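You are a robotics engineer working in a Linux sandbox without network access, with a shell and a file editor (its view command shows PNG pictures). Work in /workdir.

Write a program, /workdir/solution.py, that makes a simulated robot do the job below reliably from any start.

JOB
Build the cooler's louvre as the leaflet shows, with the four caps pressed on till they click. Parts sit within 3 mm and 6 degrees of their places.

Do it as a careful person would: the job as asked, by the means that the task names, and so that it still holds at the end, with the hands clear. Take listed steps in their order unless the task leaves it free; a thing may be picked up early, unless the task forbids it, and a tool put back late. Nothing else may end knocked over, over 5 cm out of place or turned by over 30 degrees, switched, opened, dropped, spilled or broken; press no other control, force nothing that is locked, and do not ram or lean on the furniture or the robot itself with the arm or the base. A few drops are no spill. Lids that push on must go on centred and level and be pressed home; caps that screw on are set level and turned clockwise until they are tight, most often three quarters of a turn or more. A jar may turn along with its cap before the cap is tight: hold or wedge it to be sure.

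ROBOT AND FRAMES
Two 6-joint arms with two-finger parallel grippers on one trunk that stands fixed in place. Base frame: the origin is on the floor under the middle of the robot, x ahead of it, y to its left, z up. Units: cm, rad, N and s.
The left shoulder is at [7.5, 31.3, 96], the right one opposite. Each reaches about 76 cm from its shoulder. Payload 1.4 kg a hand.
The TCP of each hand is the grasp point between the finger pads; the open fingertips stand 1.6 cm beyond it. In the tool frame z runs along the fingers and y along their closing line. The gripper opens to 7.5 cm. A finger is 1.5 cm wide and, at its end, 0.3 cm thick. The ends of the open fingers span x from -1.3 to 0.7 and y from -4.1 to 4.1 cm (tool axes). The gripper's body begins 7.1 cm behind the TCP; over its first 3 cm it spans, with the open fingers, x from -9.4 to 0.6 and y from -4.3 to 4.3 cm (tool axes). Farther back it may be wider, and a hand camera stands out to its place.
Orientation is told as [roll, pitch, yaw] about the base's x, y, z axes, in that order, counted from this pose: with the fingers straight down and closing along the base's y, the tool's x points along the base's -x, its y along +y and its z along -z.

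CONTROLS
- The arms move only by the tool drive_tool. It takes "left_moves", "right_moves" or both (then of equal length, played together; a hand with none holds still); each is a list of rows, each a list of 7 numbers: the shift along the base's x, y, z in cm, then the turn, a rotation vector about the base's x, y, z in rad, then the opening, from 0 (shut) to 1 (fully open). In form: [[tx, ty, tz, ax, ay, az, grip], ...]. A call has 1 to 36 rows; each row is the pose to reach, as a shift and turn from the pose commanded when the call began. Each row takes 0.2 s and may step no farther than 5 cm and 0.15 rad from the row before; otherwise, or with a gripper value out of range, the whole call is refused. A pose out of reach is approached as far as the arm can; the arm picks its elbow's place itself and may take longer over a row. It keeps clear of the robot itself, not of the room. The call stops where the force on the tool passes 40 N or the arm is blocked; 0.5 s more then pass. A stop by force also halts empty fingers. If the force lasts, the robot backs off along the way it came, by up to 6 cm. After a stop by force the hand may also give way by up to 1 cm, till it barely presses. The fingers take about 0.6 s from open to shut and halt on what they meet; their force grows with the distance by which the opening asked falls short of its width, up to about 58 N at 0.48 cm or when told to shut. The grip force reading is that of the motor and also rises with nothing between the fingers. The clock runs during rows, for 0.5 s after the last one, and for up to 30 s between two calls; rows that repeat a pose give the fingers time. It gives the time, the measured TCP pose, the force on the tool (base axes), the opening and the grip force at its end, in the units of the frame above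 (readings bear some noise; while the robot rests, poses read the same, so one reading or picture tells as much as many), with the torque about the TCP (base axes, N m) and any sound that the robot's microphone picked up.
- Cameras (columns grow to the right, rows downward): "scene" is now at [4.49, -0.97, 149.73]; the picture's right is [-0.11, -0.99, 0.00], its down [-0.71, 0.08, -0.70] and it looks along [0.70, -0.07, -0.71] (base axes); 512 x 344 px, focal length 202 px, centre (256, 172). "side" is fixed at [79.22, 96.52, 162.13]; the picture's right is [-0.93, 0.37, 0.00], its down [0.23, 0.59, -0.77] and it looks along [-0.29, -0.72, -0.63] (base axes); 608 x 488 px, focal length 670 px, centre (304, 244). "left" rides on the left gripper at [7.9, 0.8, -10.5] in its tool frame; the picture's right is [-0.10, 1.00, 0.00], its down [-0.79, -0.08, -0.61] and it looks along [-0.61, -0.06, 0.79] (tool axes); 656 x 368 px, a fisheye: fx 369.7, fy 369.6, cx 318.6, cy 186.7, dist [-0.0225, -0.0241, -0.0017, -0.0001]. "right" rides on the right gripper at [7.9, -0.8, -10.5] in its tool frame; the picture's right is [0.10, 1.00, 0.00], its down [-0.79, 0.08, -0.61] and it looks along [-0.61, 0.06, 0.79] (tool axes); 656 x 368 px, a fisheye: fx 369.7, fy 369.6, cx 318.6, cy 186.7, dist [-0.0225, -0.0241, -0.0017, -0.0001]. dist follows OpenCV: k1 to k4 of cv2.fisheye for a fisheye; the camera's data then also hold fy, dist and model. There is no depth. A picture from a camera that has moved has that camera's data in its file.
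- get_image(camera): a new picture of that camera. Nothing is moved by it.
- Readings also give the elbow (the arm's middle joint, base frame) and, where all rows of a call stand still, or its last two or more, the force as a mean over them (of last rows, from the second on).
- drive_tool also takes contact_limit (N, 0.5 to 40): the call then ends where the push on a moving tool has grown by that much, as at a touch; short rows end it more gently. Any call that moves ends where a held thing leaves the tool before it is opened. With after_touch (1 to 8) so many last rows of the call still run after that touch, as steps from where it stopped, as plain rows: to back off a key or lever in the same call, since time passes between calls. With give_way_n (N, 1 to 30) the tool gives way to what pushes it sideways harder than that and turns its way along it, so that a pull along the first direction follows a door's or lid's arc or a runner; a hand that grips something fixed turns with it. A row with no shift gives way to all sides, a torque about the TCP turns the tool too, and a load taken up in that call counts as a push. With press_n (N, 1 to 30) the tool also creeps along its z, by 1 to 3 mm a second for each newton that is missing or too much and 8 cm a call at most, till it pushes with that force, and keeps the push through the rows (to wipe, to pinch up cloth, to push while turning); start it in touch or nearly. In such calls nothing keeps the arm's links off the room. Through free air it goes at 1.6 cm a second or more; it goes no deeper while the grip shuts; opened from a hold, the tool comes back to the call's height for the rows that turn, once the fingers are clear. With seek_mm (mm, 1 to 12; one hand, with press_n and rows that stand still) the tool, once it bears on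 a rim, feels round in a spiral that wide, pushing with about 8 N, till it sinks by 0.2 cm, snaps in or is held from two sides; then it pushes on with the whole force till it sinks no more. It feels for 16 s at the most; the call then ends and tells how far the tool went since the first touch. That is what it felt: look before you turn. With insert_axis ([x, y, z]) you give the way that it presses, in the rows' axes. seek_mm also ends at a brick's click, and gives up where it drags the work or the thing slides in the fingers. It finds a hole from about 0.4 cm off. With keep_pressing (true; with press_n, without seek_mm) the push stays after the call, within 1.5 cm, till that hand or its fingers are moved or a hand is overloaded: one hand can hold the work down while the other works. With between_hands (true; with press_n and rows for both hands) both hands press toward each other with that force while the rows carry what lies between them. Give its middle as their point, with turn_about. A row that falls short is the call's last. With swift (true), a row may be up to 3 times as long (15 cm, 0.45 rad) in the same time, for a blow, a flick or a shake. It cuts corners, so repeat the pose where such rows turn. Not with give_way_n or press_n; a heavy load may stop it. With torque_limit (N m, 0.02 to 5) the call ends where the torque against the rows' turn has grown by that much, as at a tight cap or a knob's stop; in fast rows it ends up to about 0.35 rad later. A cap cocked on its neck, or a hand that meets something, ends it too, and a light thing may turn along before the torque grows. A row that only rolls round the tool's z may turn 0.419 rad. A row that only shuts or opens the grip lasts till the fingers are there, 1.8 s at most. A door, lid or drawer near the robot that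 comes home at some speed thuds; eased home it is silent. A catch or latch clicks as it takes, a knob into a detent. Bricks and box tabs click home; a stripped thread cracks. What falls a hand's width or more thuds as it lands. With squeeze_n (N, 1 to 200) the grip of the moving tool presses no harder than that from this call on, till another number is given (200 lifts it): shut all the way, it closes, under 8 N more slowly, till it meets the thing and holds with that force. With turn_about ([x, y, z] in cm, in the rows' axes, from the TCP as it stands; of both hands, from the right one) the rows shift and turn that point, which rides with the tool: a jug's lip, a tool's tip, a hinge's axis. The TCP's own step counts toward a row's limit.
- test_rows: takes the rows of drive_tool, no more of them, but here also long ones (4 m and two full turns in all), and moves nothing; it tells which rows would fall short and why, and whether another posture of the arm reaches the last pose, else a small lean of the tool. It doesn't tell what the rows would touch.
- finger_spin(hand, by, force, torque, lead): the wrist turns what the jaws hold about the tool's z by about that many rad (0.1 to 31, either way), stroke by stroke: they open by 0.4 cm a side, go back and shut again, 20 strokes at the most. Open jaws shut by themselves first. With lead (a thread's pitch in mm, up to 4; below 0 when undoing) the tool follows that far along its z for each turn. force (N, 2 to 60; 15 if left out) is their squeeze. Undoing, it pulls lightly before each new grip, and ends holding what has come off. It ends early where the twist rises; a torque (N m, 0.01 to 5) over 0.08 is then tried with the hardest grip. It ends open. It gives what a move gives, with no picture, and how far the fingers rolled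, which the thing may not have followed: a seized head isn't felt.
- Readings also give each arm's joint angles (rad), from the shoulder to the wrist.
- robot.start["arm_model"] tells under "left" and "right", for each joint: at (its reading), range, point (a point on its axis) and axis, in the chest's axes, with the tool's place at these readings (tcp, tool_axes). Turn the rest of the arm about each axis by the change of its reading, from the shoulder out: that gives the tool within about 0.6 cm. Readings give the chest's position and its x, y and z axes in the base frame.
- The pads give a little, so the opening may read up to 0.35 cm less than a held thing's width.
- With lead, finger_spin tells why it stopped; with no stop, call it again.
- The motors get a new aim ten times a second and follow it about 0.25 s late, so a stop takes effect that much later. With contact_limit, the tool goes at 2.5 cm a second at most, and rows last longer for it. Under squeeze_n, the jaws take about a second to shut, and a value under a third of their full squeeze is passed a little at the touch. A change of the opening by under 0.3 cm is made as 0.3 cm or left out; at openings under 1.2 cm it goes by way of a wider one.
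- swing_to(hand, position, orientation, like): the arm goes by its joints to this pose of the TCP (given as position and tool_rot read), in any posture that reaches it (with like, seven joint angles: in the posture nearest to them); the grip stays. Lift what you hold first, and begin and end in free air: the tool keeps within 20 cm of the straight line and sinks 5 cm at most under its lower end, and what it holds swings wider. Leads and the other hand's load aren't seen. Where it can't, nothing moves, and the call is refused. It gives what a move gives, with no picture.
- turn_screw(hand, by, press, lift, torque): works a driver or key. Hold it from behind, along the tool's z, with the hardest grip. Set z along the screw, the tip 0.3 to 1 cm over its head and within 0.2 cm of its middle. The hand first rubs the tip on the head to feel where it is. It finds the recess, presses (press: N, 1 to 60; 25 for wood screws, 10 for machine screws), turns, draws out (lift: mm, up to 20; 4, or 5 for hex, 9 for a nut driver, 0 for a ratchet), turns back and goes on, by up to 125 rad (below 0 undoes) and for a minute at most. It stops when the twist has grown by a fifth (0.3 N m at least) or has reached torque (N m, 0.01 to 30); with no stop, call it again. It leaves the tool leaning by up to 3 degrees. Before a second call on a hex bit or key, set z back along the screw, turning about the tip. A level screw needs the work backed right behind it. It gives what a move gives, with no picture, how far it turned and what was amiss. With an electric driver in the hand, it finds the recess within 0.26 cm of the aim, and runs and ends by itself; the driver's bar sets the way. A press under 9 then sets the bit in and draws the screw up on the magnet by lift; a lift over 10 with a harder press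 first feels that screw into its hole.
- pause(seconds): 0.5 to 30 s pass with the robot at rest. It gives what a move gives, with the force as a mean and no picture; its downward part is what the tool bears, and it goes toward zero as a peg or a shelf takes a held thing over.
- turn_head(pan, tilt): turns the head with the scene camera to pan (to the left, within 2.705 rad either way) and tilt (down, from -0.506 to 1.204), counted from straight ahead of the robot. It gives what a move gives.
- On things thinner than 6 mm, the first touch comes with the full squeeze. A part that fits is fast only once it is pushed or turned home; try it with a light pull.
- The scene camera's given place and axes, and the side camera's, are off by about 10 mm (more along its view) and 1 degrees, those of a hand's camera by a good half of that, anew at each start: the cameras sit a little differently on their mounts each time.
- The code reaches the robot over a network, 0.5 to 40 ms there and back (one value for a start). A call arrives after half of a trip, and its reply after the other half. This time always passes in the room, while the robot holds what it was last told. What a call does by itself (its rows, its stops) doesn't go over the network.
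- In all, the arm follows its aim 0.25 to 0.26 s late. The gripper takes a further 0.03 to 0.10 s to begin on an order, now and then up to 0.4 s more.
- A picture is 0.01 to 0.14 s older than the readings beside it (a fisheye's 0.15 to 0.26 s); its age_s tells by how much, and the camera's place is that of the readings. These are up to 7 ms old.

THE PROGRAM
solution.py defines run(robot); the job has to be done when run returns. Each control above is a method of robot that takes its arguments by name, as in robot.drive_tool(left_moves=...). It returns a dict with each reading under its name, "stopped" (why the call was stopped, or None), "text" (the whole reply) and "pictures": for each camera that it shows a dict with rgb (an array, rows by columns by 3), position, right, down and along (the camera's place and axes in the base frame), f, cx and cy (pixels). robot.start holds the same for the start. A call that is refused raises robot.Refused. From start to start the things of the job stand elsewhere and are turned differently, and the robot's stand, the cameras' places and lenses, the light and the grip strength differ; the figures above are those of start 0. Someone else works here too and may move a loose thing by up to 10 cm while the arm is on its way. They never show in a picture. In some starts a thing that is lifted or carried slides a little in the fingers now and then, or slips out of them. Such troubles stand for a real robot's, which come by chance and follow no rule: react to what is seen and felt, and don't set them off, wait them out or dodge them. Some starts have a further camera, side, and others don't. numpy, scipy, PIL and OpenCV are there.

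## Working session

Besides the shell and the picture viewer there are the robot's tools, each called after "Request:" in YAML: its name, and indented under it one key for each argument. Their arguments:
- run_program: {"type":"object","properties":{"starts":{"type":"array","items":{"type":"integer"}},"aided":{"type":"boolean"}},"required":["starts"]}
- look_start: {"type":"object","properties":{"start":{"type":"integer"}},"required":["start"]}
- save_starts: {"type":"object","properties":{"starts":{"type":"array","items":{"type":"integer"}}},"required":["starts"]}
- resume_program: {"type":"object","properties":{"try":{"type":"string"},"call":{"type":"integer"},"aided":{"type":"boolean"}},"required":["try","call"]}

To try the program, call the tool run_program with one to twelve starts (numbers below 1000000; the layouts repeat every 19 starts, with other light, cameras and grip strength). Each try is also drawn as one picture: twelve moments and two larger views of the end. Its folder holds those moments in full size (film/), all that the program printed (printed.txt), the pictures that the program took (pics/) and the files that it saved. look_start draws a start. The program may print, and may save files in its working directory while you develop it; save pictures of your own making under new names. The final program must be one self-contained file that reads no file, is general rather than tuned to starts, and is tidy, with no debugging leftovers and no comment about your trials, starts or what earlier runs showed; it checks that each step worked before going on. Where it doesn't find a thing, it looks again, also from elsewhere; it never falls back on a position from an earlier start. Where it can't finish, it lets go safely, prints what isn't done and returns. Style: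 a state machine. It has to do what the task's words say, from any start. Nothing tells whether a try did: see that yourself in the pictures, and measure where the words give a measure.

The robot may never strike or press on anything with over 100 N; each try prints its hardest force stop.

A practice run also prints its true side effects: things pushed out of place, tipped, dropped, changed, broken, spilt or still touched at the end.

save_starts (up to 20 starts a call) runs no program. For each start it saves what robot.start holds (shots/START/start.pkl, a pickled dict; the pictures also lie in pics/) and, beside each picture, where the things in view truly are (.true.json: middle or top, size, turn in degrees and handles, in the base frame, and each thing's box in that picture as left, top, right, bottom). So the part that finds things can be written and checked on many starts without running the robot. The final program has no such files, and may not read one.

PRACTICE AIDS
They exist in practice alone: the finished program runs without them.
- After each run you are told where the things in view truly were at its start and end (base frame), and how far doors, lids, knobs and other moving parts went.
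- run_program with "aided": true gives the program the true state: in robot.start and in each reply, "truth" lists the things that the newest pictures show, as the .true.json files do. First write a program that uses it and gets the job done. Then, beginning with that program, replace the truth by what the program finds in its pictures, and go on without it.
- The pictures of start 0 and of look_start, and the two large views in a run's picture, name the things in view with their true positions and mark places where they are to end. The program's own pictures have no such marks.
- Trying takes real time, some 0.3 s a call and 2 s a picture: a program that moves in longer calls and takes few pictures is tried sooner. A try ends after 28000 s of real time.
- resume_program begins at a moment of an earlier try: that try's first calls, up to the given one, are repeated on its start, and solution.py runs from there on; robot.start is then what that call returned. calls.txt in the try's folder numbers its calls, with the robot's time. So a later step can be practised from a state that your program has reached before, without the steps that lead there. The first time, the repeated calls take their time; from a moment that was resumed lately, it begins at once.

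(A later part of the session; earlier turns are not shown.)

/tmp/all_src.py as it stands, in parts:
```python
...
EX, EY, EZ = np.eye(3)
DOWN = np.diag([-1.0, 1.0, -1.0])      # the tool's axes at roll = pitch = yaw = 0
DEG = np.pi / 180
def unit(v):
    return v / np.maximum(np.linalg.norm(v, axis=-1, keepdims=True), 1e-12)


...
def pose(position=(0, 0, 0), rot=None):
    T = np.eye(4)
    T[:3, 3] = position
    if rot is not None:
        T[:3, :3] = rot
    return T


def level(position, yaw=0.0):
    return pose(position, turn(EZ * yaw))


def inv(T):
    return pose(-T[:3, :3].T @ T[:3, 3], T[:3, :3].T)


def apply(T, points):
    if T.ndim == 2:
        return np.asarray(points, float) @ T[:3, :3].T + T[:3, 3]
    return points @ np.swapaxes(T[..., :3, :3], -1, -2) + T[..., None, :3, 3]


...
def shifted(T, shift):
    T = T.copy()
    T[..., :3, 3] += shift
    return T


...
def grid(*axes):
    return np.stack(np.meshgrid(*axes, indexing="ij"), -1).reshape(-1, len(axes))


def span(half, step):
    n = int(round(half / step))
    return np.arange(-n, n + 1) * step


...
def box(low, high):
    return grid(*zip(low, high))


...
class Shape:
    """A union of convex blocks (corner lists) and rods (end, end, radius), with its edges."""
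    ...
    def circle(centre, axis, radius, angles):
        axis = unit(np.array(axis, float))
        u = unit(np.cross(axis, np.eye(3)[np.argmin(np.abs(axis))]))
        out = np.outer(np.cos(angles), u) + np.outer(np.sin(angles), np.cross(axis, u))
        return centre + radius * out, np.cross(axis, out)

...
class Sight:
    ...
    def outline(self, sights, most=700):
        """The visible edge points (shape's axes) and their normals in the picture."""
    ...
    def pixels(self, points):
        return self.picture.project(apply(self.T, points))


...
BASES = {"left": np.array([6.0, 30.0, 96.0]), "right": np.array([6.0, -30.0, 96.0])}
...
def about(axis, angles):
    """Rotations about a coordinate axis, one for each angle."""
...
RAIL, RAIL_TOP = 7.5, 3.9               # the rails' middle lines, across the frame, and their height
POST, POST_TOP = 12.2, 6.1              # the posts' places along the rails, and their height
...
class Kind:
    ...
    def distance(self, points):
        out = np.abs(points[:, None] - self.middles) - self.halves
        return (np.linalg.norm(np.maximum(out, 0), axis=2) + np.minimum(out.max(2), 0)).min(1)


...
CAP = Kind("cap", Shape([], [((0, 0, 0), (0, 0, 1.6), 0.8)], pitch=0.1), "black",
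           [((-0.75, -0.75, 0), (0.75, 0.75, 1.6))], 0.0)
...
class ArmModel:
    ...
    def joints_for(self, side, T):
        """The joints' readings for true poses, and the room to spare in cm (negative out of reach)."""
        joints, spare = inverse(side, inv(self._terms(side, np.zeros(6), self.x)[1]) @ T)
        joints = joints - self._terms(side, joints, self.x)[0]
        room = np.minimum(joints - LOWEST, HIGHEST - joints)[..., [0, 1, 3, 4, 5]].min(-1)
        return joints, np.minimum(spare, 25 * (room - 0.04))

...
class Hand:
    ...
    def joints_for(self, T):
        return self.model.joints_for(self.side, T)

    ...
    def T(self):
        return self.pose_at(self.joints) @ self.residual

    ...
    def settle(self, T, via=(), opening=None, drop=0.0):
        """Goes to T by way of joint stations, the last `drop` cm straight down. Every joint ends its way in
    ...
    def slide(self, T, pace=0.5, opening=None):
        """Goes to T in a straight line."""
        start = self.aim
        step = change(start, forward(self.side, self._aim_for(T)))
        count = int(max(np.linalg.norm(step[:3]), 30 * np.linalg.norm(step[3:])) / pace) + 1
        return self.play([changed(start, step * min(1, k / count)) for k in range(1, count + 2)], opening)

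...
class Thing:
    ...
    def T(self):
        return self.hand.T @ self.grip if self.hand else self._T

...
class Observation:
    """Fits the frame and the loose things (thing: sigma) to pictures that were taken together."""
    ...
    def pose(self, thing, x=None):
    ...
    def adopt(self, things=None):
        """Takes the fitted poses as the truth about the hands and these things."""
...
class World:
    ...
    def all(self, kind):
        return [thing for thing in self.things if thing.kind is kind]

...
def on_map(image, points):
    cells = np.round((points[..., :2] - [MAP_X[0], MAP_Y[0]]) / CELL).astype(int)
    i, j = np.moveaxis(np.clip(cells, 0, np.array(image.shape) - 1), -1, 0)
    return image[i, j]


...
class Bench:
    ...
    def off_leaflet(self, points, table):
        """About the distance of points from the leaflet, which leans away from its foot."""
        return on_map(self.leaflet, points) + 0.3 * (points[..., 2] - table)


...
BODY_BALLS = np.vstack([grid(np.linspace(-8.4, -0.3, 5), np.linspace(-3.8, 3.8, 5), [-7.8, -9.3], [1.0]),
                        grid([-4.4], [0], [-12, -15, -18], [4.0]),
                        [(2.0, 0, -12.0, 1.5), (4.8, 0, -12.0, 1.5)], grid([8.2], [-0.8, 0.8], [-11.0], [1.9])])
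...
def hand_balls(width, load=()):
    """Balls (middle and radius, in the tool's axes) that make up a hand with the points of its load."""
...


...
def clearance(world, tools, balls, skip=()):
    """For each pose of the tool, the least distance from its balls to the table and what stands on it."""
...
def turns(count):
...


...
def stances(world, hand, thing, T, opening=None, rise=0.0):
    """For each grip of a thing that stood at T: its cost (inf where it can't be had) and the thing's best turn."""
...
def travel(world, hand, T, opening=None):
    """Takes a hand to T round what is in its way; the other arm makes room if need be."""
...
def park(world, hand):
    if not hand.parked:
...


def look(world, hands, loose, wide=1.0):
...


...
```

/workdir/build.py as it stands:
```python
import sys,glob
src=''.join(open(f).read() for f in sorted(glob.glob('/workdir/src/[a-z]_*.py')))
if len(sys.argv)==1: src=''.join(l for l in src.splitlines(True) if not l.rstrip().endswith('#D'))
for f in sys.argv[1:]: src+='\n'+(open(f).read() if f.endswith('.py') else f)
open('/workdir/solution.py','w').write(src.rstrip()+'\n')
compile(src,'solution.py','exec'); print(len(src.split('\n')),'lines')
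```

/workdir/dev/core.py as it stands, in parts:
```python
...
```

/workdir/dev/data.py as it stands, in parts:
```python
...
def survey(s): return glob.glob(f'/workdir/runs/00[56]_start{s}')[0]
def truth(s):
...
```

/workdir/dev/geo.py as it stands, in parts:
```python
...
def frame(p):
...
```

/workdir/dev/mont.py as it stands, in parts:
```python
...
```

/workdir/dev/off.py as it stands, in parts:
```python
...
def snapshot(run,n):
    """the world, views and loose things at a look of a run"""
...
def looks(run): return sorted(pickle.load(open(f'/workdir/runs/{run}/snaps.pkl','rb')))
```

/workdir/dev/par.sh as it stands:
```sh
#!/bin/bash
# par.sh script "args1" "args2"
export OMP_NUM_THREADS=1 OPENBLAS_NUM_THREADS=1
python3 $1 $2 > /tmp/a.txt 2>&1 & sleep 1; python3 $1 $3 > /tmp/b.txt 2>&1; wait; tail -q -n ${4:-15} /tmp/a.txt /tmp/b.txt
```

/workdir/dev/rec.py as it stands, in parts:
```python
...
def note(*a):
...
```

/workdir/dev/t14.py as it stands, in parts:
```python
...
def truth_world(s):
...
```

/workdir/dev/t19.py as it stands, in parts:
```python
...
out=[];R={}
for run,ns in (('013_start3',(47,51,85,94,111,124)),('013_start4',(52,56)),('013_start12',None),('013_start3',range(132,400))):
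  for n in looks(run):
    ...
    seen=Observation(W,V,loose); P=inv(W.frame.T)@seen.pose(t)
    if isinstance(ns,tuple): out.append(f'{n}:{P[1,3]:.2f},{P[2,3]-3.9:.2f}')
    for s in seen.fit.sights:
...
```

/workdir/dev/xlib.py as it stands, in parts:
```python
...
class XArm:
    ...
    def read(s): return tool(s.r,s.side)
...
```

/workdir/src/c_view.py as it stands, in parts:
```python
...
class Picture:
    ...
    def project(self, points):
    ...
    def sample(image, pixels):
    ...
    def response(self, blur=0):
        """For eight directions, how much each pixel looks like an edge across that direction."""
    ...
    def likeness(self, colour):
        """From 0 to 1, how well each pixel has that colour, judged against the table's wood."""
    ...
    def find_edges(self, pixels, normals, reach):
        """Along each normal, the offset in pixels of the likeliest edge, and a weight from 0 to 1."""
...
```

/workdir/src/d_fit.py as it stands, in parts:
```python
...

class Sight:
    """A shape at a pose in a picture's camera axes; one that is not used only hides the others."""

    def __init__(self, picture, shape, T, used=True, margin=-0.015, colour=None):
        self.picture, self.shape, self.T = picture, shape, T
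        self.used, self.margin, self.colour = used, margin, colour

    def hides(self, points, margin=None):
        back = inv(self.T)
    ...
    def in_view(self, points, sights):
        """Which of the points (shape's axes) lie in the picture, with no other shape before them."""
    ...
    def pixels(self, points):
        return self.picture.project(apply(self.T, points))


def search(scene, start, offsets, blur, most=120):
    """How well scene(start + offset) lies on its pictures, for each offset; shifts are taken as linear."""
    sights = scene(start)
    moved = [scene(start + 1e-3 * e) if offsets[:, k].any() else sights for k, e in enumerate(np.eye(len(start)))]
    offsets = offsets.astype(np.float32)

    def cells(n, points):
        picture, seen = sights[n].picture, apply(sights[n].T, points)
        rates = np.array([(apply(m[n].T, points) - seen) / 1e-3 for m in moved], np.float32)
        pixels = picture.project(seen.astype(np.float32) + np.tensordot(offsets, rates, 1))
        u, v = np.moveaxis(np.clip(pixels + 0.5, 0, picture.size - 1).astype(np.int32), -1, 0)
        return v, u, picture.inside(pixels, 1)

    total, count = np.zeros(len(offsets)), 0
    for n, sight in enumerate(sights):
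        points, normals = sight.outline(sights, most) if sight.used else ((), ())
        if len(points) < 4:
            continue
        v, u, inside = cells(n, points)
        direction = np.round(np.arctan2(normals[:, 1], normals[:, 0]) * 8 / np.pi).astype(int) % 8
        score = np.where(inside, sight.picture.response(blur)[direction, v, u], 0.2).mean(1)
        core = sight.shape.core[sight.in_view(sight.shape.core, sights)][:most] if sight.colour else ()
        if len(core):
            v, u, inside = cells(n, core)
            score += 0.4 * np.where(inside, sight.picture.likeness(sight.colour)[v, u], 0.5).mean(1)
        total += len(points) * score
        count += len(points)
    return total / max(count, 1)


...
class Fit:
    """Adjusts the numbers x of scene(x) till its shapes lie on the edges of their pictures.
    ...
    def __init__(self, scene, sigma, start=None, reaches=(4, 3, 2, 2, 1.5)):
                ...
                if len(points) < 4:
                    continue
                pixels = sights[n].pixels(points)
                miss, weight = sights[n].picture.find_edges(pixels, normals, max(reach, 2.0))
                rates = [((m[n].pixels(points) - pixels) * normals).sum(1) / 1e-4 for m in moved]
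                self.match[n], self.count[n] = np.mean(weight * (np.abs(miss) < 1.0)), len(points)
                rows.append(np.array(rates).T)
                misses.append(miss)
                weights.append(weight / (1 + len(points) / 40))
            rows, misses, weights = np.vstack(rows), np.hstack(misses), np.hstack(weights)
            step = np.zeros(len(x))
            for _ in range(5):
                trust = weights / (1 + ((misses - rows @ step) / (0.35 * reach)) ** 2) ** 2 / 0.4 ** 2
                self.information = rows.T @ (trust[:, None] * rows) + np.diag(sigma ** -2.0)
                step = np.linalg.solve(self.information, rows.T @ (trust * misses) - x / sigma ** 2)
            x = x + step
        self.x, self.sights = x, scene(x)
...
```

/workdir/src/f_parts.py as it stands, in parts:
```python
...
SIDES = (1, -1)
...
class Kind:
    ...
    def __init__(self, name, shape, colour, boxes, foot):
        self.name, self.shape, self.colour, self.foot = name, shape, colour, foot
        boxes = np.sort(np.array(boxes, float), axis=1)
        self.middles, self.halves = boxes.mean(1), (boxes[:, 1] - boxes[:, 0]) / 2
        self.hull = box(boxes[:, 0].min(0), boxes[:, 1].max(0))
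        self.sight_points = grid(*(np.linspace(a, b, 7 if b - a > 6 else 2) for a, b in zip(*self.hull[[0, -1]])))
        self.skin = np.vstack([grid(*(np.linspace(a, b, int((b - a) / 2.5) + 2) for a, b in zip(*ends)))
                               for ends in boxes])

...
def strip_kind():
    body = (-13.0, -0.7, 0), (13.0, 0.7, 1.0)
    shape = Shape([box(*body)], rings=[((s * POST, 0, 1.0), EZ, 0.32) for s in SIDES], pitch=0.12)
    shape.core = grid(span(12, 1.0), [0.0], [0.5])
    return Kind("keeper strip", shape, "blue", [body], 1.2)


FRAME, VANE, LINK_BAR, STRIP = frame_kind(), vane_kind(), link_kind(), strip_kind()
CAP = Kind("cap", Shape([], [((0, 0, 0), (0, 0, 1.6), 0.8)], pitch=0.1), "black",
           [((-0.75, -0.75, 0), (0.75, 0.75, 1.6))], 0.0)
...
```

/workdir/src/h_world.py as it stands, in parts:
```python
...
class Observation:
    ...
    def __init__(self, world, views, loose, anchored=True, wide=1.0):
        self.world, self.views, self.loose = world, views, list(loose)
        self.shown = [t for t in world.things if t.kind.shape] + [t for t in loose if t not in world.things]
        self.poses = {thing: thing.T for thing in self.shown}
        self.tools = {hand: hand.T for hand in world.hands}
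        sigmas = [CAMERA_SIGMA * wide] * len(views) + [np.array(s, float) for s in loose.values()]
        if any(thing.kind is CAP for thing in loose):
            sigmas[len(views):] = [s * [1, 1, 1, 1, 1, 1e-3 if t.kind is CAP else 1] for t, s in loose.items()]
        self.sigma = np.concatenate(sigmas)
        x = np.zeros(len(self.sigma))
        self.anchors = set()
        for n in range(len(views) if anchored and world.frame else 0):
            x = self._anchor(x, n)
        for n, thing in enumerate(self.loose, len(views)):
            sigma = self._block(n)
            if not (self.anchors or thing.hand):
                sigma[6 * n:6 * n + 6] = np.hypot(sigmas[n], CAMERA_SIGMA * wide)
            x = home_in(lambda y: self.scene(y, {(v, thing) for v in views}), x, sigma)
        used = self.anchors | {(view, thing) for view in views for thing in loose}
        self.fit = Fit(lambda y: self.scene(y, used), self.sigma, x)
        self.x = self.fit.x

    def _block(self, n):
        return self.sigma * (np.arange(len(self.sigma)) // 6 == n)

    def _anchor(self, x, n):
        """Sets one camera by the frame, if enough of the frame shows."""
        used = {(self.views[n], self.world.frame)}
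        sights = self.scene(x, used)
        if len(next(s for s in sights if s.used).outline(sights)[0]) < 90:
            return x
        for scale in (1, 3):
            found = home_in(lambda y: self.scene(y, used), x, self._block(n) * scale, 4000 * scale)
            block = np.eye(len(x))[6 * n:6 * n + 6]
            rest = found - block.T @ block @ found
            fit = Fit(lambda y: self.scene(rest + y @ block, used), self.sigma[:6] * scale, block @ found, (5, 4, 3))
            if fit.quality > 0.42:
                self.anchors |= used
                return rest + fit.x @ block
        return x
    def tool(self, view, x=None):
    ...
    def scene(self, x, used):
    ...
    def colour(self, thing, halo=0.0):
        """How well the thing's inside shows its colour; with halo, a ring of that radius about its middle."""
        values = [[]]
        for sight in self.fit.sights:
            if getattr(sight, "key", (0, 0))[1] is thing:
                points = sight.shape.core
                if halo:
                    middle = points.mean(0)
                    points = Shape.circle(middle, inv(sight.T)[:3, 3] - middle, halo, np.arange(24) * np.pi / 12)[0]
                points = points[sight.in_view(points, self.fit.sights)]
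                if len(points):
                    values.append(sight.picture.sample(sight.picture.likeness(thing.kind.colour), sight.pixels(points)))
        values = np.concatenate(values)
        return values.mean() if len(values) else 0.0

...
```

View /tmp/m.png

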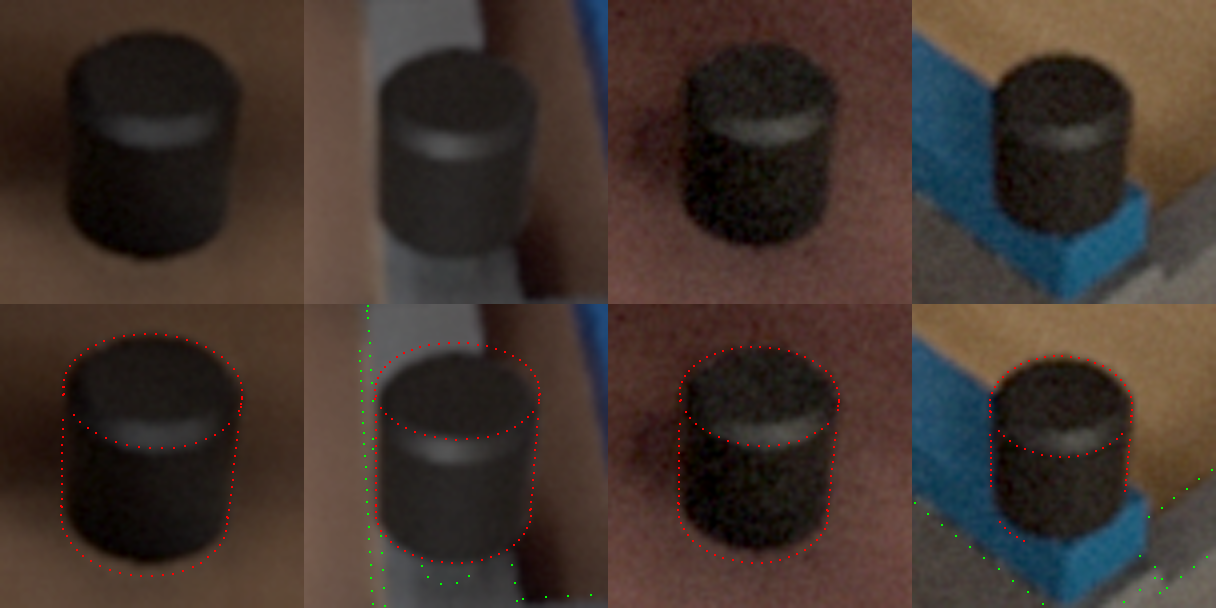

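```bash
cd /workdir/dev; cat > t20.py <<'E'
from off import *
D=[]
for run in ('013_start3','013_start12'):
  for n in looks(run):
    W,V,loose=snapshot(run,n); t=list(loose)[0]
    if t.kind is CAP and not t.hand: D.append((run,n))
for a in sys.argv[1:]:
    lo,h,r,rt=map(float,a.split(','))
    CAP.shape=Shape([],[((0,0,lo),(0,0,h),r)],rings=[((0,0,1.6),EZ,rt)] if rt else [],pitch=0.1); out=[];R=[]
    for run,n in D:
        W,V,loose=snapshot(run,n); t=list(loose)[0]; loose[t]=np.array([.5,.5,.6,.005,.005,1])
        t.T=level(t.T[:3,3])
        seen=Observation(W,V,loose); P=inv(W.frame.T)@seen.pose(t)
        if seen.seen(W.frame)[1]<200: continue
        out.append(f'{P[2,3]:.2f}' +(f'({abs(P[0,3])-POST:.2f},{abs(P[1,3])-RAIL:.2f})' if P[2,3]>3 else '')); R.append(seen.seen(t)[0])
    print(a,*out,np.mean(R).round(2))
E
./par.sh t20.py "0,1.6,.8,0 0,1.42,.8,.64 0,1.42,.8,0" "0.06,1.42,.8,.62 0,1.4,.78,.62 0.06,1.36,.8,0"
```

```text
0,1.6,.8,0 -1.23 -1.14 -1.07 4.76(-0.02,-0.01) -1.01 -0.89 -0.83 -0.88 5.26(-0.05,-0.02) -0.96 -1.09 -1.01 4.80(-0.01,0.00) -0.94 -1.09 -1.06 4.73(-0.02,-0.04) 5.18(-0.05,0.58) 4.80(0.02,-0.05) 0.75
0,1.42,.8,.64 -0.71 -0.75 -0.76 4.94(0.00,-0.00) -0.60 -0.63 -0.59 -0.59 5.03(-0.05,0.02) -0.70 -0.84 -0.76 4.93(-0.01,0.00) -0.65 -0.68 -0.60 4.90(-0.02,-0.04) 5.17(0.24,0.28) 4.95(-0.01,-0.05) 0.82
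0,1.42,.8,0 -0.70 -0.65 -0.71 4.94(0.01,-0.01) -0.56 -0.60 -0.59 -0.58 5.51(-0.10,-0.10) -0.69 -0.78 -0.75 4.94(-0.01,0.00) -0.65 -0.49 -0.51 4.89(0.01,-0.04) 5.19(0.25,0.31) 4.96(-0.01,-0.04) 0.83
0.06,1.42,.8,.62 -0.59 -0.61 -0.59 4.92(-0.01,0.00) -0.42 -0.63 -0.53 -0.54 5.00(-0.06,-0.02) -0.51 -0.77 -0.69 4.91(-0.01,0.01) -0.54 -0.56 -0.52 4.88(-0.01,-0.03) 5.04(0.31,0.37) 4.94(-0.00,-0.05) 0.75
0,1.4,.78,.62 -0.46 -0.51 -0.57 4.94(0.02,0.01) -0.41 -0.45 -0.44 -0.43 5.03(-0.06,0.02) -0.45 -0.64 -0.59 4.92(-0.02,0.01) -0.38 -0.33 -0.38 4.90(0.03,0.01) 5.19(0.31,0.31) 4.95(-0.02,-0.02) 0.78
0.06,1.36,.8,0 -0.70 -0.69 -0.73 4.98(-0.01,-0.01) -0.55 -0.58 -0.58 -0.57 5.03(-0.10,0.00) -0.68 -0.71 -0.72 5.00(-0.02,-0.00) -0.61 -0.31 -0.36 4.89(-0.01,-0.06) 5.02(0.31,0.35) 5.01(0.01,-0.04) 0.68
```

```bash
cd /workdir; python3 - <<'E'
s=open('src/f_parts.py').read()
s=s.replace("Shape([], [((0, 0, 0), (0, 0, 1.6), 0.8)], pitch=0.1)","Shape([], [((0, 0, 0), (0, 0, 1.43), 0.8)], pitch=0.1)")
open('src/f_parts.py','w').write(s)
E
cd dev; cat > t21.py <<'E'
from off import *
for a in sys.argv[1:]:
    dx,dy,dz=map(float,a.split(','))
    STRIP.shape=Shape([box((-13+dx,-.7+dy,dz),(13-dx,.7-dy,1-dz))],rings=[((s*POST,0,1.0),EZ,0.32) for s in SIDES],pitch=0.12); STRIP.shape.core = grid(span(12, 1.0), [0.0], [0.5]); out=[];R=[]
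    for run,ns in (('013_start3',(47,51,85,94,111,124)),('013_start4',(52,56))):
      for n in ns:
        W,V,loose=snapshot(run,n); t=list(loose)[0]; loose[t]=loose[t]*3
        seen=Observation(W,V,loose); P=inv(W.frame.T)@seen.pose(t)
        out.append(f'{P[1,3]:.2f},{P[2,3]-3.9:.2f}')
        for s in seen.fit.sights:
          if s.used and s.key[1] is t:
            p,nn=s.outline(seen.fit.sights); m,w=s.picture.find_edges(s.pixels(p),nn,2.0); ok=(w>.5)&(np.abs(m)<1.5); R.append(np.sqrt(np.mean(m[ok]**2)))
    print(a,*out,np.reshape(R,(-1,2)).mean(0))
E
./par.sh t21.py "0,0,0 0,.01,.01 0,.02,.02" "0,.03,.03 0,0,.03 0,.02,0"
```

```text
0,0,0 7.53,1.14 7.50,0.06 -7.30,1.99 -6.99,2.01 -7.21,1.99 -7.00,1.99 7.54,1.08 7.54,0.05 [0.456 0.409]
0,.01,.01 7.49,1.19 7.47,0.09 -7.39,2.05 -7.07,2.09 -7.30,2.05 -7.08,2.07 7.49,1.17 7.58,0.06 [0.399 0.368]
0,.02,.02 7.44,1.25 7.45,0.11 -7.46,2.12 -7.14,2.17 -7.38,2.14 -7.15,2.15 7.44,1.25 7.56,0.10 [0.399 0.341]
0,.03,.03 7.39,1.31 7.35,0.19 -7.55,2.22 -7.22,2.25 -7.46,2.23 -7.23,2.23 7.40,1.31 7.55,0.13 [0.405 0.346]
0,0,.03 7.47,1.20 7.48,0.07 -7.41,2.06 -7.09,2.10 -7.32,2.07 -7.09,2.07 7.47,1.19 7.58,0.05 [0.409 0.346]
0,.02,0 7.49,1.19 7.47,0.10 -7.40,2.07 -7.08,2.11 -7.31,2.07 -7.09,2.09 7.47,1.20 7.57,0.08 [0.398 0.374]
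```

```bash
cd /workdir; python3 - <<'E'
s=open('src/f_parts.py').read()
s=s.replace("""    shape = Shape([box(*body)], rings""","""    shape = Shape([box((-12.985, -0.685, 0.015), (12.985, 0.685, 0.985))], rings""")
open('src/f_parts.py','w').write(s)
s=open('src/d_fit.py').read()
s=s.replace("""        direction = np.round(np.arctan2(normals[:, 1], normals[:, 0]) * 8 / np.pi).astype(int) % 8
        score = np.where(inside, sight.picture.response(blur)[direction, v, u], 0.2).mean(1)""","""        score = np.where(inside, sight.picture.response(blur)[direction(normals), v, u], 0.2).mean(1)""")
s=s.replace("""class Sight:""",'''def direction(normals):
    """Which of eight directions in the picture each normal has."""
    return np.round(np.arctan2(normals[:, 1], normals[:, 0]) * 8 / np.pi).astype(int) % 8


class Sight:''',1)
s=s.replace("""        return self.picture.project(apply(self.T, points))
""",'''        return self.picture.project(apply(self.T, points))

    def ends_score(self, sights, axis, shifts):
        """How well a long shape's ends lie on the picture, for each shift along its axis."""
        points, normals = self.outline(sights)
        along = points @ axis
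        way = unit(self.pixels(points + 0.05 * axis) - self.pixels(points))
        ends = (np.abs((way * normals).sum(1)) > 0.4) & (np.abs(along) > 0.7 * (self.shape.corners @ axis).max())
        if not ends.any():
            return np.zeros(len(shifts))
        moved, outward = points[ends] + shifts[:, None, None] * axis, 0.25 * np.sign(along[ends, None]) * axis
        u, v = np.moveaxis(np.clip(self.pixels(moved) + 0.5, 0, self.picture.size - 1).astype(int), -1, 0)
        inner, outer = (self.picture.sample(self.picture.likeness(self.colour), self.pixels(moved - s * outward)) for s in SIDES)
        return (self.picture.response(0.8)[direction(normals[ends]), v, u] + 0.7 * (inner - outer)).sum(1)
''')
s=s.replace("""                weights.append(weight / (1 + len(points) / 40))""","""                alike = np.abs(normals @ normals.T) > 0.92
                weights.append(weight / (1 + alike.sum(1) / 20))""")
open('src/d_fit.py','w').write(s)
s=open('src/f_parts.py').read()
s=s.replace("""        self.sight_points =""","""        self.axis = np.eye(3)[np.argmax(self.hull[-1] - self.hull[0])]
        self.sight_points =""")
open('src/f_parts.py','w').write(s)
s=open('src/h_world.py').read()
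s=s.replace("""        self.fit = Fit(lambda y: self.scene(y, used), self.sigma, x)
        self.x = self.fit.x
""",'''        self.fit = Fit(lambda y: self.scene(y, used), self.sigma, x)
        for n, thing in enumerate(self.loose, len(views)):
            shift = self._lengthwise(thing) if len(views) > 1 and thing.kind is not CAP else 0
            if np.linalg.norm(shift) > 0.12:
                x = self.fit.x.copy()
                x[6 * n:6 * n + 3] += shift
                self.sigma[6 * n:6 * n + 3] += 2 * np.abs(shift)
                self.fit = Fit(lambda y: self.scene(y, used), self.sigma, x)
        self.x = self.fit.x

    def _lengthwise(self, thing):
        """How far along its length a long thing lies from its fit, as told by its ends."""
        shifts = span(1.8, 0.04)
        score = sum(sight.ends_score(self.fit.sights, thing.kind.axis, shifts) for sight in self.sights_of(thing))
        plain = score.max() > 1.15 * score[len(shifts) // 2] + 6
        return plain * shifts[np.argmax(score)] * thing.kind.axis

    def sights_of(self, thing):
        return [sight for sight in self.fit.sights if sight.used and sight.key[1] is thing]
''')
s=s.replace("""        for sight in self.fit.sights:
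            if getattr(sight, "key", (0, 0))[1] is thing:
                points = sight.shape.core
                if halo:
                    middle = points.mean(0)
                    points = Shape.circle(middle, inv(sight.T)[:3, 3] - middle, halo, np.arange(24) * np.pi / 12)[0]
                points = points[sight.in_view(points, self.fit.sights)]
                if len(points):
                    values.append(sight.picture.sample(sight.picture.likeness(thing.kind.colour), sight.pixels(points)))
""","""        for sight in self.sights_of(thing):
            points = sight.shape.core
            if halo:
                middle = points.mean(0)
                points = Shape.circle(middle, inv(sight.T)[:3, 3] - middle, halo, np.arange(24) * np.pi / 12)[0]
            points = points[sight.in_view(points, self.fit.sights)]
            if len(points):
                values.append(sight.picture.sample(sight.picture.likeness(thing.kind.colour), sight.pixels(points)))
""")
open('src/h_world.py','w').write(s)
E
cd dev; cat > t17.py <<'E'
from off import *
for run in sys.argv[1:]:
  out=[]
  for n in looks(run):
    W,V,loose=snapshot(run,n); t=list(loose)[0]
    if t.kind is not STRIP or len(V)<2: continue
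    seen=Observation(W,V,loose)
    g=inv(seen.pose(t))@seen.tool(V[0]); out.append(f'{n}:{g[0,3]:.2f}')
  print(run,*out,np.sqrt(np.diag(seen.fit.covariance))[-6:])
E
./par.sh t17.py "013_start4" "013_start3 013_start12" 40
```

```text
013_start4 29:-0.87 39:-0.91 48:-0.90 52:-0.89 56:-0.85 70:-1.89 78:-1.82 84:-1.86 89:-1.89 92:-1.88 99:-1.87 106:-1.87 110:-1.89 120:-1.88 123:-1.87 133:-1.88 142:-1.36 149:-1.87 154:-1.86 157:-1.88 161:-1.42 165:-1.84 168:-1.43 170:-1.54 174:-1.43 [0.032 0.036 0.03  0.013 0.003 0.003]
013_start3 29:-0.53 35:-0.54 39:-0.60 43:-0.58 47:-0.56 51:-0.64 63:-0.32 72:-0.30 79:-0.31 82:-0.31 85:-0.29 90:-0.28 94:-0.33 98:-0.26 102:-0.28 108:-0.30 111:-0.31 115:-0.32 120:-0.29 124:-0.32 126:-0.31 130:-1.69 [0.03  0.08  0.128 0.022 0.01  0.007]
013_start12 49:0.09 56:-0.20 60:0.14 63:0.06 70:-0.15 78:0.12 81:-0.05 87:0.16 94:0.11 102:-0.01 106:-0.17 115:0.12 125:-0.11 131:-0.17 134:-0.20 136:0.40 140:0.05 152:-0.73 160:-0.61 163:-0.68 172:-0.72 175:-0.71 181:-0.73 186:-0.74 190:-0.72 [0.022 0.026 0.026 0.011 0.002 0.002]
```

```bash
cd /workdir/dev; cat > t22.py <<'E'
from t14 import *
import core,off
def balls_for(width,cam,rack):
    body=np.vstack([grid(np.linspace(-8.4,-0.3,5),np.linspace(-rack+1,rack-1,5),[-7.8,-9.3],[1.0]),grid([-4.4],[0],[-12,-15,-18],[4.0]),[(2.0,0,-12.0,1.5),(4.8,0,-12.0,1.5)],grid([8.2],[-0.8,0.8],[-11.0],[cam])])
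    return np.vstack([body,hand_balls(width)[len(BODY_BALLS):]])
for a in sys.argv[1:]:
    s=int(a); W=truth_world(s); F=W.frame.T
    for c in W.all(CAP):
        if any(np.isfinite(stances(W,h,c,c.T)[0]).any() for h in W.hands): continue
        res=[]
        for cam,rack in ((1.9,4.8),(1.2,4.4)):
          found=None
          for lean in range(0,61,5):
            best=(-9,)
            for h in W.hands:
              for tilt in range(-30,76,3):
                for sg in (1,-1):
                    rot=about(0,sg*lean*DEG)@about(1,-tilt*DEG)@DOWN
                    # pad point 0.35 behind the tip on the cap's axis, as low as the shut fingers allow
                    P=pose(-rot@[0.1,0,1.2],rot); low=apply(P,hand_balls(2.6)[len(BODY_BALLS):,:3])[:,2].min()
                    P=shifted(P,max(0.3-low,0.9)*EZ)
                    T=c.T@turns(72)@P; j,room=h.joints_for(T); ok=room>0.0
                    if not ok.any(): continue
                    free=clearance(W,T[ok],balls_for(2.6,cam,rack),[c]); m=np.minimum(room[ok]-.3,(free-.1)*3); k=m.argmax()
                    if m[k]>best[0]: best=(m[k],h.side[0],tilt,sg*lean,round(room[ok][k],1),round(free[k],1),round(P[2,3]+ (rot@[0.1,0,1.2])[2],1))
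            if best[0]>0: found=best[1:]; break
          res.append(found and ' '.join(map(str,found)))
        print(s,c.T[:2,3].round(0),res,flush=True)
E
./par.sh t22.py "0 1 2 3 4 5 6 7 8" "9 10 11 12 13 14 15 16 17 18" 30
```

```text
0 [ 73. -31.] ['r 42 0 0.6 0.3 1.0', 'r 45 0 1.7 0.3 1.0']
1 [ 75. -10.] ['r 51 20 1.2 0.3 1.5', 'r 54 10 0.6 0.3 1.2']
1 [65.  2.] ['l 39 -10 1.1 0.1 1.2', 'r 39 10 0.5 0.2 1.2']
2 [ 75. -24.] ['r 51 0 1.1 0.3 1.0', 'r 51 0 1.1 0.3 1.0']
5 [ 73. -26.] ['r 51 -5 0.5 0.3 1.1', 'r 54 0 1.7 0.3 1.0']
6 [ 79. -34.] ['r 51 30 0.7 0.3 1.6', 'r 54 25 0.7 0.3 1.6']
6 [ 78. -23.] ['r 51 -20 0.5 0.3 1.5', 'r 54 -10 0.5 0.3 1.2']
7 [ 76. -44.] ['r 51 -40 0.6 0.3 1.8', 'r 54 -35 0.4 0.3 1.7']
8 [ 73. -17.] ['r 51 5 1.0 0.2 1.1', 'r 45 0 1.0 0.3 1.0']
10 [73. -4.] [None, 'r 51 30 0.4 0.3 1.6']
11 [72. -7.] ['r 45 50 0.5 0.1 1.9', 'r 45 50 0.5 0.1 1.9']
13 [71.  4.] ['l 48 -25 0.5 0.3 1.5', 'l 51 -20 0.6 0.3 1.5']
17 [72. -5.] [None, 'r 51 10 0.4 0.3 1.2']
17 [ 76. -15.] ['r 48 25 0.6 0.2 1.5', 'r 54 -15 0.9 0.1 1.4']
18 [70. -6.] ['r 45 5 0.5 0.3 1.1', 'r 45 5 0.5 0.3 1.1']
```

```bash
cd /workdir; cat > dev/x7.py <<'E'
def run(robot):
    W=World(robot); survey(W); F=W.frame.T
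    for h in W.hands:
      balls=hand_balls(2.6)
      for th,roll in ((30,0),(58,0),(75,0),(68,30),(68,-30),(75,55),(75,-55),(78,90),(78,-90),(62,110),(62,-110)):
        best=None
        for head in range(-60,61,4):
          for rad in range(50,73,2):
            R=about(2,head*DEG); rot=R@about(1,-th*DEG)@about(2,roll*DEG)@DOWN
            low=(balls[:,:3]@rot[2]-balls[:,3]).min()
            T=pose(BASES[h.side]*[1,1,0]+R@[rad,0,W.table-low+1.5],rot)
            if min(h.joints_for(T)[1],h.joints_for(shifted(T,-4*EZ))[1])<1.0: continue
            pts=apply(T,balls[:,:3]); ins=on_map(W.bench.inside,pts[pts[:,2]-balls[:,3]<W.table+3.5]).min()
            if ins<2: continue
            P=apply(shifted(T,-3*EZ),balls[:,:3])
            free=min(min((t.kind.distance(apply(inv(t.T),P))-balls[:,3]).min() for t in W.things),(W.bench.off_leaflet(P,W.table)-balls[:,3]).min(),4)+min(ins,4)*.3
            if free>2 and (best is None or free>best[0]): best=free,T
        if not best: note('PROBE',h.side,th,roll,'no place'); continue
        T=best[1]; travel(W,h,shifted(T,2*EZ),2.6); h.settle(T,drop=1.0); seen=look(W,[h],{}); seen.adopt(); z=[]
        for k in range(1,16):
            G=shifted(T,-0.5*k*EZ); h.slide(G,0.25); z.append(h.T[2,3]-G[2,3])
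            if z[-1]>0.9: break
        down=-h.T[2,:3]; sup=h.T[2,3]-W.table; mine=balls[:,:3]@down+balls[:,3]
        note('PROBE',h.side,th,roll,'down',down,'support',sup,'mine',mine.max(),balls[mine.argmax()],'F',h.force,'anch',len(seen.anchors))
        h.slide(shifted(T,4*EZ),1.0)
      park(W,h)
E
python3 build.py dev/x7.py dev/rec.py; cd dev; python3 - <<'E'
from data import *
for s in range(19):
    t=truth(s); print(s,[ (c['centre'][:2],c['tilt']) for c in t['press cap'] if c['tilt'] or c['centre'][0]>66],t['louvre frame'][0]['centre'][:2],t['louvre frame'][0]['yaw'],[k for k in t if k not in('press cap','vane','link bar','keeper strip','strip rest','louvre frame')])
E
```

```text
1699 lines
0 [([71.9, -31.8], 0), ([67.7, -20.5], 0)] [56.3, -2.2] -92.0 ['vane stand']
1 [([74.3, -11.1], 0), ([69.4, -29.4], 0)] [52.5, 11.5] -85.0 ['vane stand', 'louvre leaflet']
2 [([74.1, -23.7], 0), ([69.7, -19.2], 0)] [56.6, -5.6] -95.0 ['vane stand']
3 [] [55.1, -16.4] -97.0 ['vane stand']
4 [([66.8, 0.3], 0)] [53.7, 3.8] -93.0 ['vane stand']
5 [([74.8, -25.1], 0)] [46.0, -6.3] -51.0 ['vane stand']
6 [([78.2, -32.8], 0), ([68.2, -52.6], 0), ([76.7, -21.8], 0)] [56.0, -3.6] -87.0 ['vane stand']
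7 [([68.9, -35.5], 0), ([78.4, -43.4], 0)] [57.5, -2.8] -92.0 ['vane stand']
8 [([68.1, -27.1], 0), ([72.5, -19.5], 0)] [52.8, 6.2] -84.0 ['vane stand']
9 [] [53.4, 6.0] -92.0 ['vane stand']
10 [([74.2, -4.1], 0)] [58.1, -7.3] -92.0 ['vane stand']
11 [([69.8, -31.1], 0), ([72.4, -5.1], 0)] [56.1, 1.7] -84.0 ['vane stand']
12 [([68.5, -19.9], 0)] [54.3, -1.8] -94.0 ['vane stand']
13 [([71.2, 3.5], 0)] [55.2, 4.8] -88.0 ['vane stand']
14 [([71.2, -43.0], 0)] [52.9, 2.8] -91.0 ['vane stand']
15 [([69.1, -18.6], 0), ([67.4, -34.6], 0)] [56.2, -1.5] -93.0 []
16 [([69.7, -36.0], 0), ([68.6, -30.8], 0), ([72.7, -19.8], 0)] [55.5, -4.6] -93.0 ['vane stand']
17 [([71.8, -5.1], 0), ([75.3, -14.8], 0), ([71.3, -15.1], 0)] [57.2, -0.8] -86.0 ['vane stand']
18 [([70.1, -5.4], 0), ([67.1, -38.0], 0)] [57.2, -11.9] -93.0 ['vane stand']
```

Request:
run_program:
  starts: [3,4]

```text
start 3: the program ran to its end; ended at 470 s after 239 calls; force stops 0; side effects: none; picture: runs/014_start3/film.png
truly, at the start (base frame, cm): vane middle [58.4, 26.7, 76.4], turned -127.0 degrees; vane middle [56.8, 24.4, 76.4], turned -127.0 degrees; vane middle [55.1, 22.2, 76.4], turned -127.0 degrees; vane middle [53.4, 19.9, 76.4], turned -127.0 degrees; vane middle [51.8, 17.7, 76.4], turned -127.0 degrees; vane middle [50.1, 15.4, 76.4], turned -127.0 degrees; vane middle [48.4, 13.2, 76.4], turned -127.0 degrees; vane middle [46.8, 10.9, 76.4], turned -127.0 degrees; link bar middle [40.6, -56.8, 76.2], turned 70.0 degrees; keeper strip middle [51.1, -47.7, 75.8], turned -104.0 degrees; keeper strip middle [56.3, -49.0, 75.8], turned -104.0 degrees; press cap middle [45.7, -36.4, 74.9], turned -20.0 degrees; press cap middle [40.4, -13.2, 74.9], turned 58.0 degrees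; press cap middle [36.2, -43.5, 74.9], turned -163.0 degrees; press cap middle [64.0, -39.3, 74.9], turned 88.0 degrees; strip rest middle [53.7, -48.4, 74.7], turned -104.0 degrees
truly, at the end (base frame, cm): vane middle [58.4, 26.7, 76.4], turned -127.0 degrees; vane middle [56.8, 24.4, 76.4], turned -127.0 degrees; vane middle [55.1, 22.2, 76.4], turned -127.0 degrees; vane middle [53.4, 19.9, 76.4], turned -127.0 degrees; vane middle [51.8, 17.7, 76.4], turned -127.0 degrees; vane middle [50.1, 15.4, 76.4], turned -127.0 degrees; vane middle [48.4, 13.2, 76.4], turned -127.0 degrees; vane middle [46.8, 10.9, 76.4], turned -127.0 degrees; link bar middle [40.6, -56.8, 76.2], turned 70.0 degrees; keeper strip middle [51.1, -47.7, 75.8], turned -104.0 degrees; keeper strip middle [56.3, -49.0, 75.8], turned -104.0 degrees; press cap middle [45.7, -36.4, 74.9], turned -20.0 degrees; press cap middle [40.4, -13.2, 74.9], turned 58.0 degrees; press cap middle [36.2, -43.5, 74.9], turned -163.0 degrees; press cap middle [64.0, -39.3, 74.9], turned 88.0 degrees; strip rest middle [53.7, -48.4, 74.7], turned -104.0 degrees

start 4: the program ran to its end; ended at 475 s after 246 calls; force stops 0; side effects: none; picture: runs/014_start4/film.png
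truly, at the start (base frame, cm): vane middle [54.0, 42.9, 76.4], turned -96.0 degrees; vane middle [53.7, 40.1, 76.4], turned -96.0 degrees; vane middle [53.4, 37.3, 76.4], turned -96.0 degrees; vane middle [53.1, 34.6, 76.4], turned -96.0 degrees; vane middle [52.8, 31.8, 76.4], turned -96.0 degrees; vane middle [52.5, 29.0, 76.4], turned -96.0 degrees; vane middle [52.2, 26.2, 76.4], turned -96.0 degrees; vane middle [51.9, 23.4, 76.4], turned -96.0 degrees; link bar middle [38.7, -22.0, 76.2], turned 67.0 degrees; keeper strip middle [47.8, -30.5, 75.8], turned -86.0 degrees; keeper strip middle [53.2, -30.1, 75.8], turned -86.0 degrees; press cap middle [66.8, 0.3, 74.9], turned 141.0 degrees; press cap middle [54.7, -13.0, 74.9], turned 155.0 degrees; press cap middle [37.7, -8.9, 74.9], turned 115.0 degrees; press cap middle [62.6, -30.5, 74.9], turned 71.0 degrees; strip rest middle [50.5, -30.3, 74.7], turned -86.0 degrees
truly, at the end (base frame, cm): vane middle [54.0, 42.9, 76.4], turned -96.0 degrees; vane middle [53.7, 40.1, 76.4], turned -96.0 degrees; vane middle [53.4, 37.3, 76.4], turned -96.0 degrees; vane middle [53.1, 34.6, 76.4], turned -96.0 degrees; vane middle [52.8, 31.8, 76.4], turned -96.0 degrees; vane middle [52.5, 29.0, 76.4], turned -96.0 degrees; vane middle [52.2, 26.2, 76.4], turned -96.0 degrees; vane middle [51.9, 23.4, 76.4], turned -96.0 degrees; link bar middle [38.7, -22.0, 76.2], turned 67.0 degrees; keeper strip middle [47.8, -30.5, 75.8], turned -86.0 degrees; keeper strip middle [53.2, -30.1, 75.8], turned -86.0 degrees; press cap middle [66.8, 0.3, 74.9], turned 141.0 degrees; press cap middle [54.7, -13.0, 74.9], turned 155.0 degrees; press cap middle [37.7, -8.9, 74.9], turned 115.0 degrees; press cap middle [62.6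, -30.5, 74.9], turned 71.0 degrees; strip rest middle [50.5, -30.3, 74.7], turned -86.0 degrees
```

```bash
cd /workdir; grep -h "PROBE\|Trace\|Error" runs/014_start3/notes.txt | cut -c1-150;  grep -h "PROBE\|Trace\|Error" runs/014_start4/notes.txt | grep -v "no place" | awk '{print $3,$4,$5}' >/dev/null; grep -h "PROBE" runs/014_start4/notes.txt | sed 's/down.*support/sup/; s/ \[.*F / /' | cut -c1-100
```

```text
[26] PROBE left 30 0 down [0.5  0.   0.87] support 1.77 mine 1.73 [0.68 1.45 1.6  0.  ] F [-2.2  0.3  4.7] anch 0
[37] PROBE left 58 0 down [0.85 0.01 0.53] support 2.09 mine 2.97 [  8.2   0.8 -11.    1.9] F [-3.6 -0.8  6.1] anch 0
[46] PROBE left 75 0 down [0.97 0.   0.24] support 6.99 mine 7.17 [  8.2   0.8 -11.    1.9] F [-0.2  0.4  1.5] anch 0
[56] PROBE left 68 30 down [0.8  0.47 0.37] support 4.32 mine 4.82 [  8.2   0.8 -11.    1.9] F [-2.2  0.1  2.8] anch 0
[67] PROBE left 68 -30 down [ 0.81 -0.47  0.36] support 3.82 mine 4.91 [  8.2  -0.8 -11.    1.9] F [-2.1 -1.7  3.6] anch 0
[77] PROBE left 75 55 down [0.55 0.8  0.24] support 3.96 mine 4.40 [  8.2   0.8 -11.    1.9] F [-0.2 -0.1  1.4] anch 0
[90] PROBE left 75 -55 down [ 0.55 -0.8   0.24] support 2.74 mine 4.45 [  8.2  -0.8 -11.    1.9] F [-0.1 -0.6  2.7] anch 0
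[100] PROBE left 78 90 down [0.   0.98 0.18] support 2.82 mine 3.31 [-0.3  3.8 -7.8  1. ] F [-1.7  0.4  2.4] anch 0
[111] PROBE left 78 -90 down [ 0.   -0.98  0.18] support 2.73 mine 3.35 [-0.3 -3.8 -7.8  1. ] F [-0.9  0.   3.3] anch 0
[120] PROBE left 62 110 down [-0.31  0.84  0.45] support 3.56 mine 3.28 [-8.4  3.8 -7.8  1. ] F [-2.2 -0.4  2.1] anch 0
[130] PROBE left 62 -110 down [-0.3  -0.85  0.44] support 3.44 mine 3.29 [-8.4 -3.8 -7.8  1. ] F [-1.1  1.   3.5] anch 0
[140] PROBE right 30 0 down [ 0.5  -0.    0.87] support 2.08 mine 1.73 [ 0.68 -1.45  1.6   0.  ] F [-2.5 -3.4  6.4] anch 0
[150] PROBE right 58 0 down [0.85 0.   0.53] support 2.56 mine 3.00 [  8.2   0.8 -11.    1.9] F [0.2 0.3 3.5] anch 0
[159] PROBE right 75 0 down [0.97 0.   0.25] support 7.17 mine 7.09 [  8.2   0.8 -11.    1.9] F [-1.8  2.   4.7] anch 0
[170] PROBE right 68 30 down [0.8  0.48 0.37] support 4.02 mine 4.82 [  8.2   0.8 -11.    1.9] F [-2.5  3.2  5.5] anch 0
[179] PROBE right 68 -30 down [ 0.81 -0.46  0.36] support 4.78 mine 4.89 [  8.2  -0.8 -11.    1.9] F [-1.7  1.7  3.8] anch 0
[191] PROBE right 75 55 down [0.54 0.8  0.24] support 3.03 mine 4.38 [  8.2   0.8 -11.    1.9] F [-1.5  2.1  2.6] anch 0
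[200] PROBE right 75 -55 down [ 0.55 -0.8   0.24] support 4.35 mine 4.44 [  8.2  -0.8 -11.    1.9] F [-2.5  1.7  4.2] anch 0
[209] PROBE right 78 90 down [-0.    0.98  0.18] support 3.25 mine 3.34 [-8.4  3.8 -7.8  1. ] F [-0.6  0.3  1.2] anch 0
[219] PROBE right 78 -90 down [ 0.   -0.98  0.19] support 3.13 mine 3.26 [-0.3 -3.8 -7.8  1. ] F [-3.6  4.   3.5] anch 0
[228] PROBE right 62 110 down [-0.31  0.84  0.44] support 3.82 mine 3.37 [-8.4  3.8 -7.8  1. ] F [-2.2  3.   4.7] anch 0
[237] PROBE right 62 -110 down [-0.3  -0.85  0.44] support 4.00 mine 3.35 [-8.4 -3.8 -7.8  1. ] F [-0.6  1.4  1.4] anch 0
[26] PROBE left 30 0 sup 1.89 mine 1.73 [-3.2 -1.4  5.3] anch 0
[37] PROBE left 58 0 sup 2.31 mine 3.07 [-3.3 -2.1  5.2] anch 0
[46] PROBE left 75 0 sup 6.92 mine 7.09 [-2.3 -1.1  3.7] anch 0
[56] PROBE left 68 30 sup 4.52 mine 4.86 [-0.5  0.6  3.4] anch 0
[67] PROBE left 68 -30 sup 3.89 mine 4.93 [-0.6 -0.9  3.5] anch 0
[77] PROBE left 75 55 sup 4.23 mine 4.45 [-2.  -0.4  3.4] anch 0
[89] PROBE left 75 -55 sup 2.85 mine 4.42 [-0.8 -1.2  3.2] anch 0
[99] PROBE left 78 90 sup 3.10 mine 3.47 [-1.1 -0.4  2.6] anch 0
[110] PROBE left 78 -90 sup 2.92 mine 3.34 [-1.5 -1.2  2.5] anch 0
[119] PROBE left 62 110 sup 3.73 mine 3.29 [-1.4  0.1  2.3] anch 0
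[128] PROBE left 62 -110 sup 3.59 mine 3.19 [-1.4 -1.3  1.8] anch 0
[138] PROBE right 30 0 sup 1.89 mine 1.73 [-2.   2.3  5.7] anch 0
[149] PROBE right 58 0 sup 2.13 mine 3.02 [-4.1  2.2 10.7] anch 0
[159] PROBE right 75 0 sup 6.69 mine 7.00 [-5.3  6.1 16.3] anch 0
[171] PROBE right 68 30 sup 3.54 mine 4.74 [-1.9  5.   8.9] anch 0
[181] PROBE right 68 -30 sup 4.15 mine 4.72 [-5.6  1.4 10.7] anch 0
[194] PROBE right 75 55 sup 2.46 mine 4.37 [-1.7  2.9  4.9] anch 0
[204] PROBE right 75 -55 sup 4.02 mine 4.48 [-3.4  0.2  5.7] anch 0
[214] PROBE right 78 90 sup 2.70 mine 3.33 [-1.4  0.6  1.5] anch 0
[225] PROBE right 78 -90 sup 2.98 mine 3.39 [-0.3 -0.3  1.6] anch 0
[235] PROBE right 62 110 sup 3.48 mine 3.41 [-1.9  0.4  3.5] anch 0
[244] PROBE right 62 -110 sup 3.50 mine 3.23 [-1.9  1.4  3.7] anch 0
```

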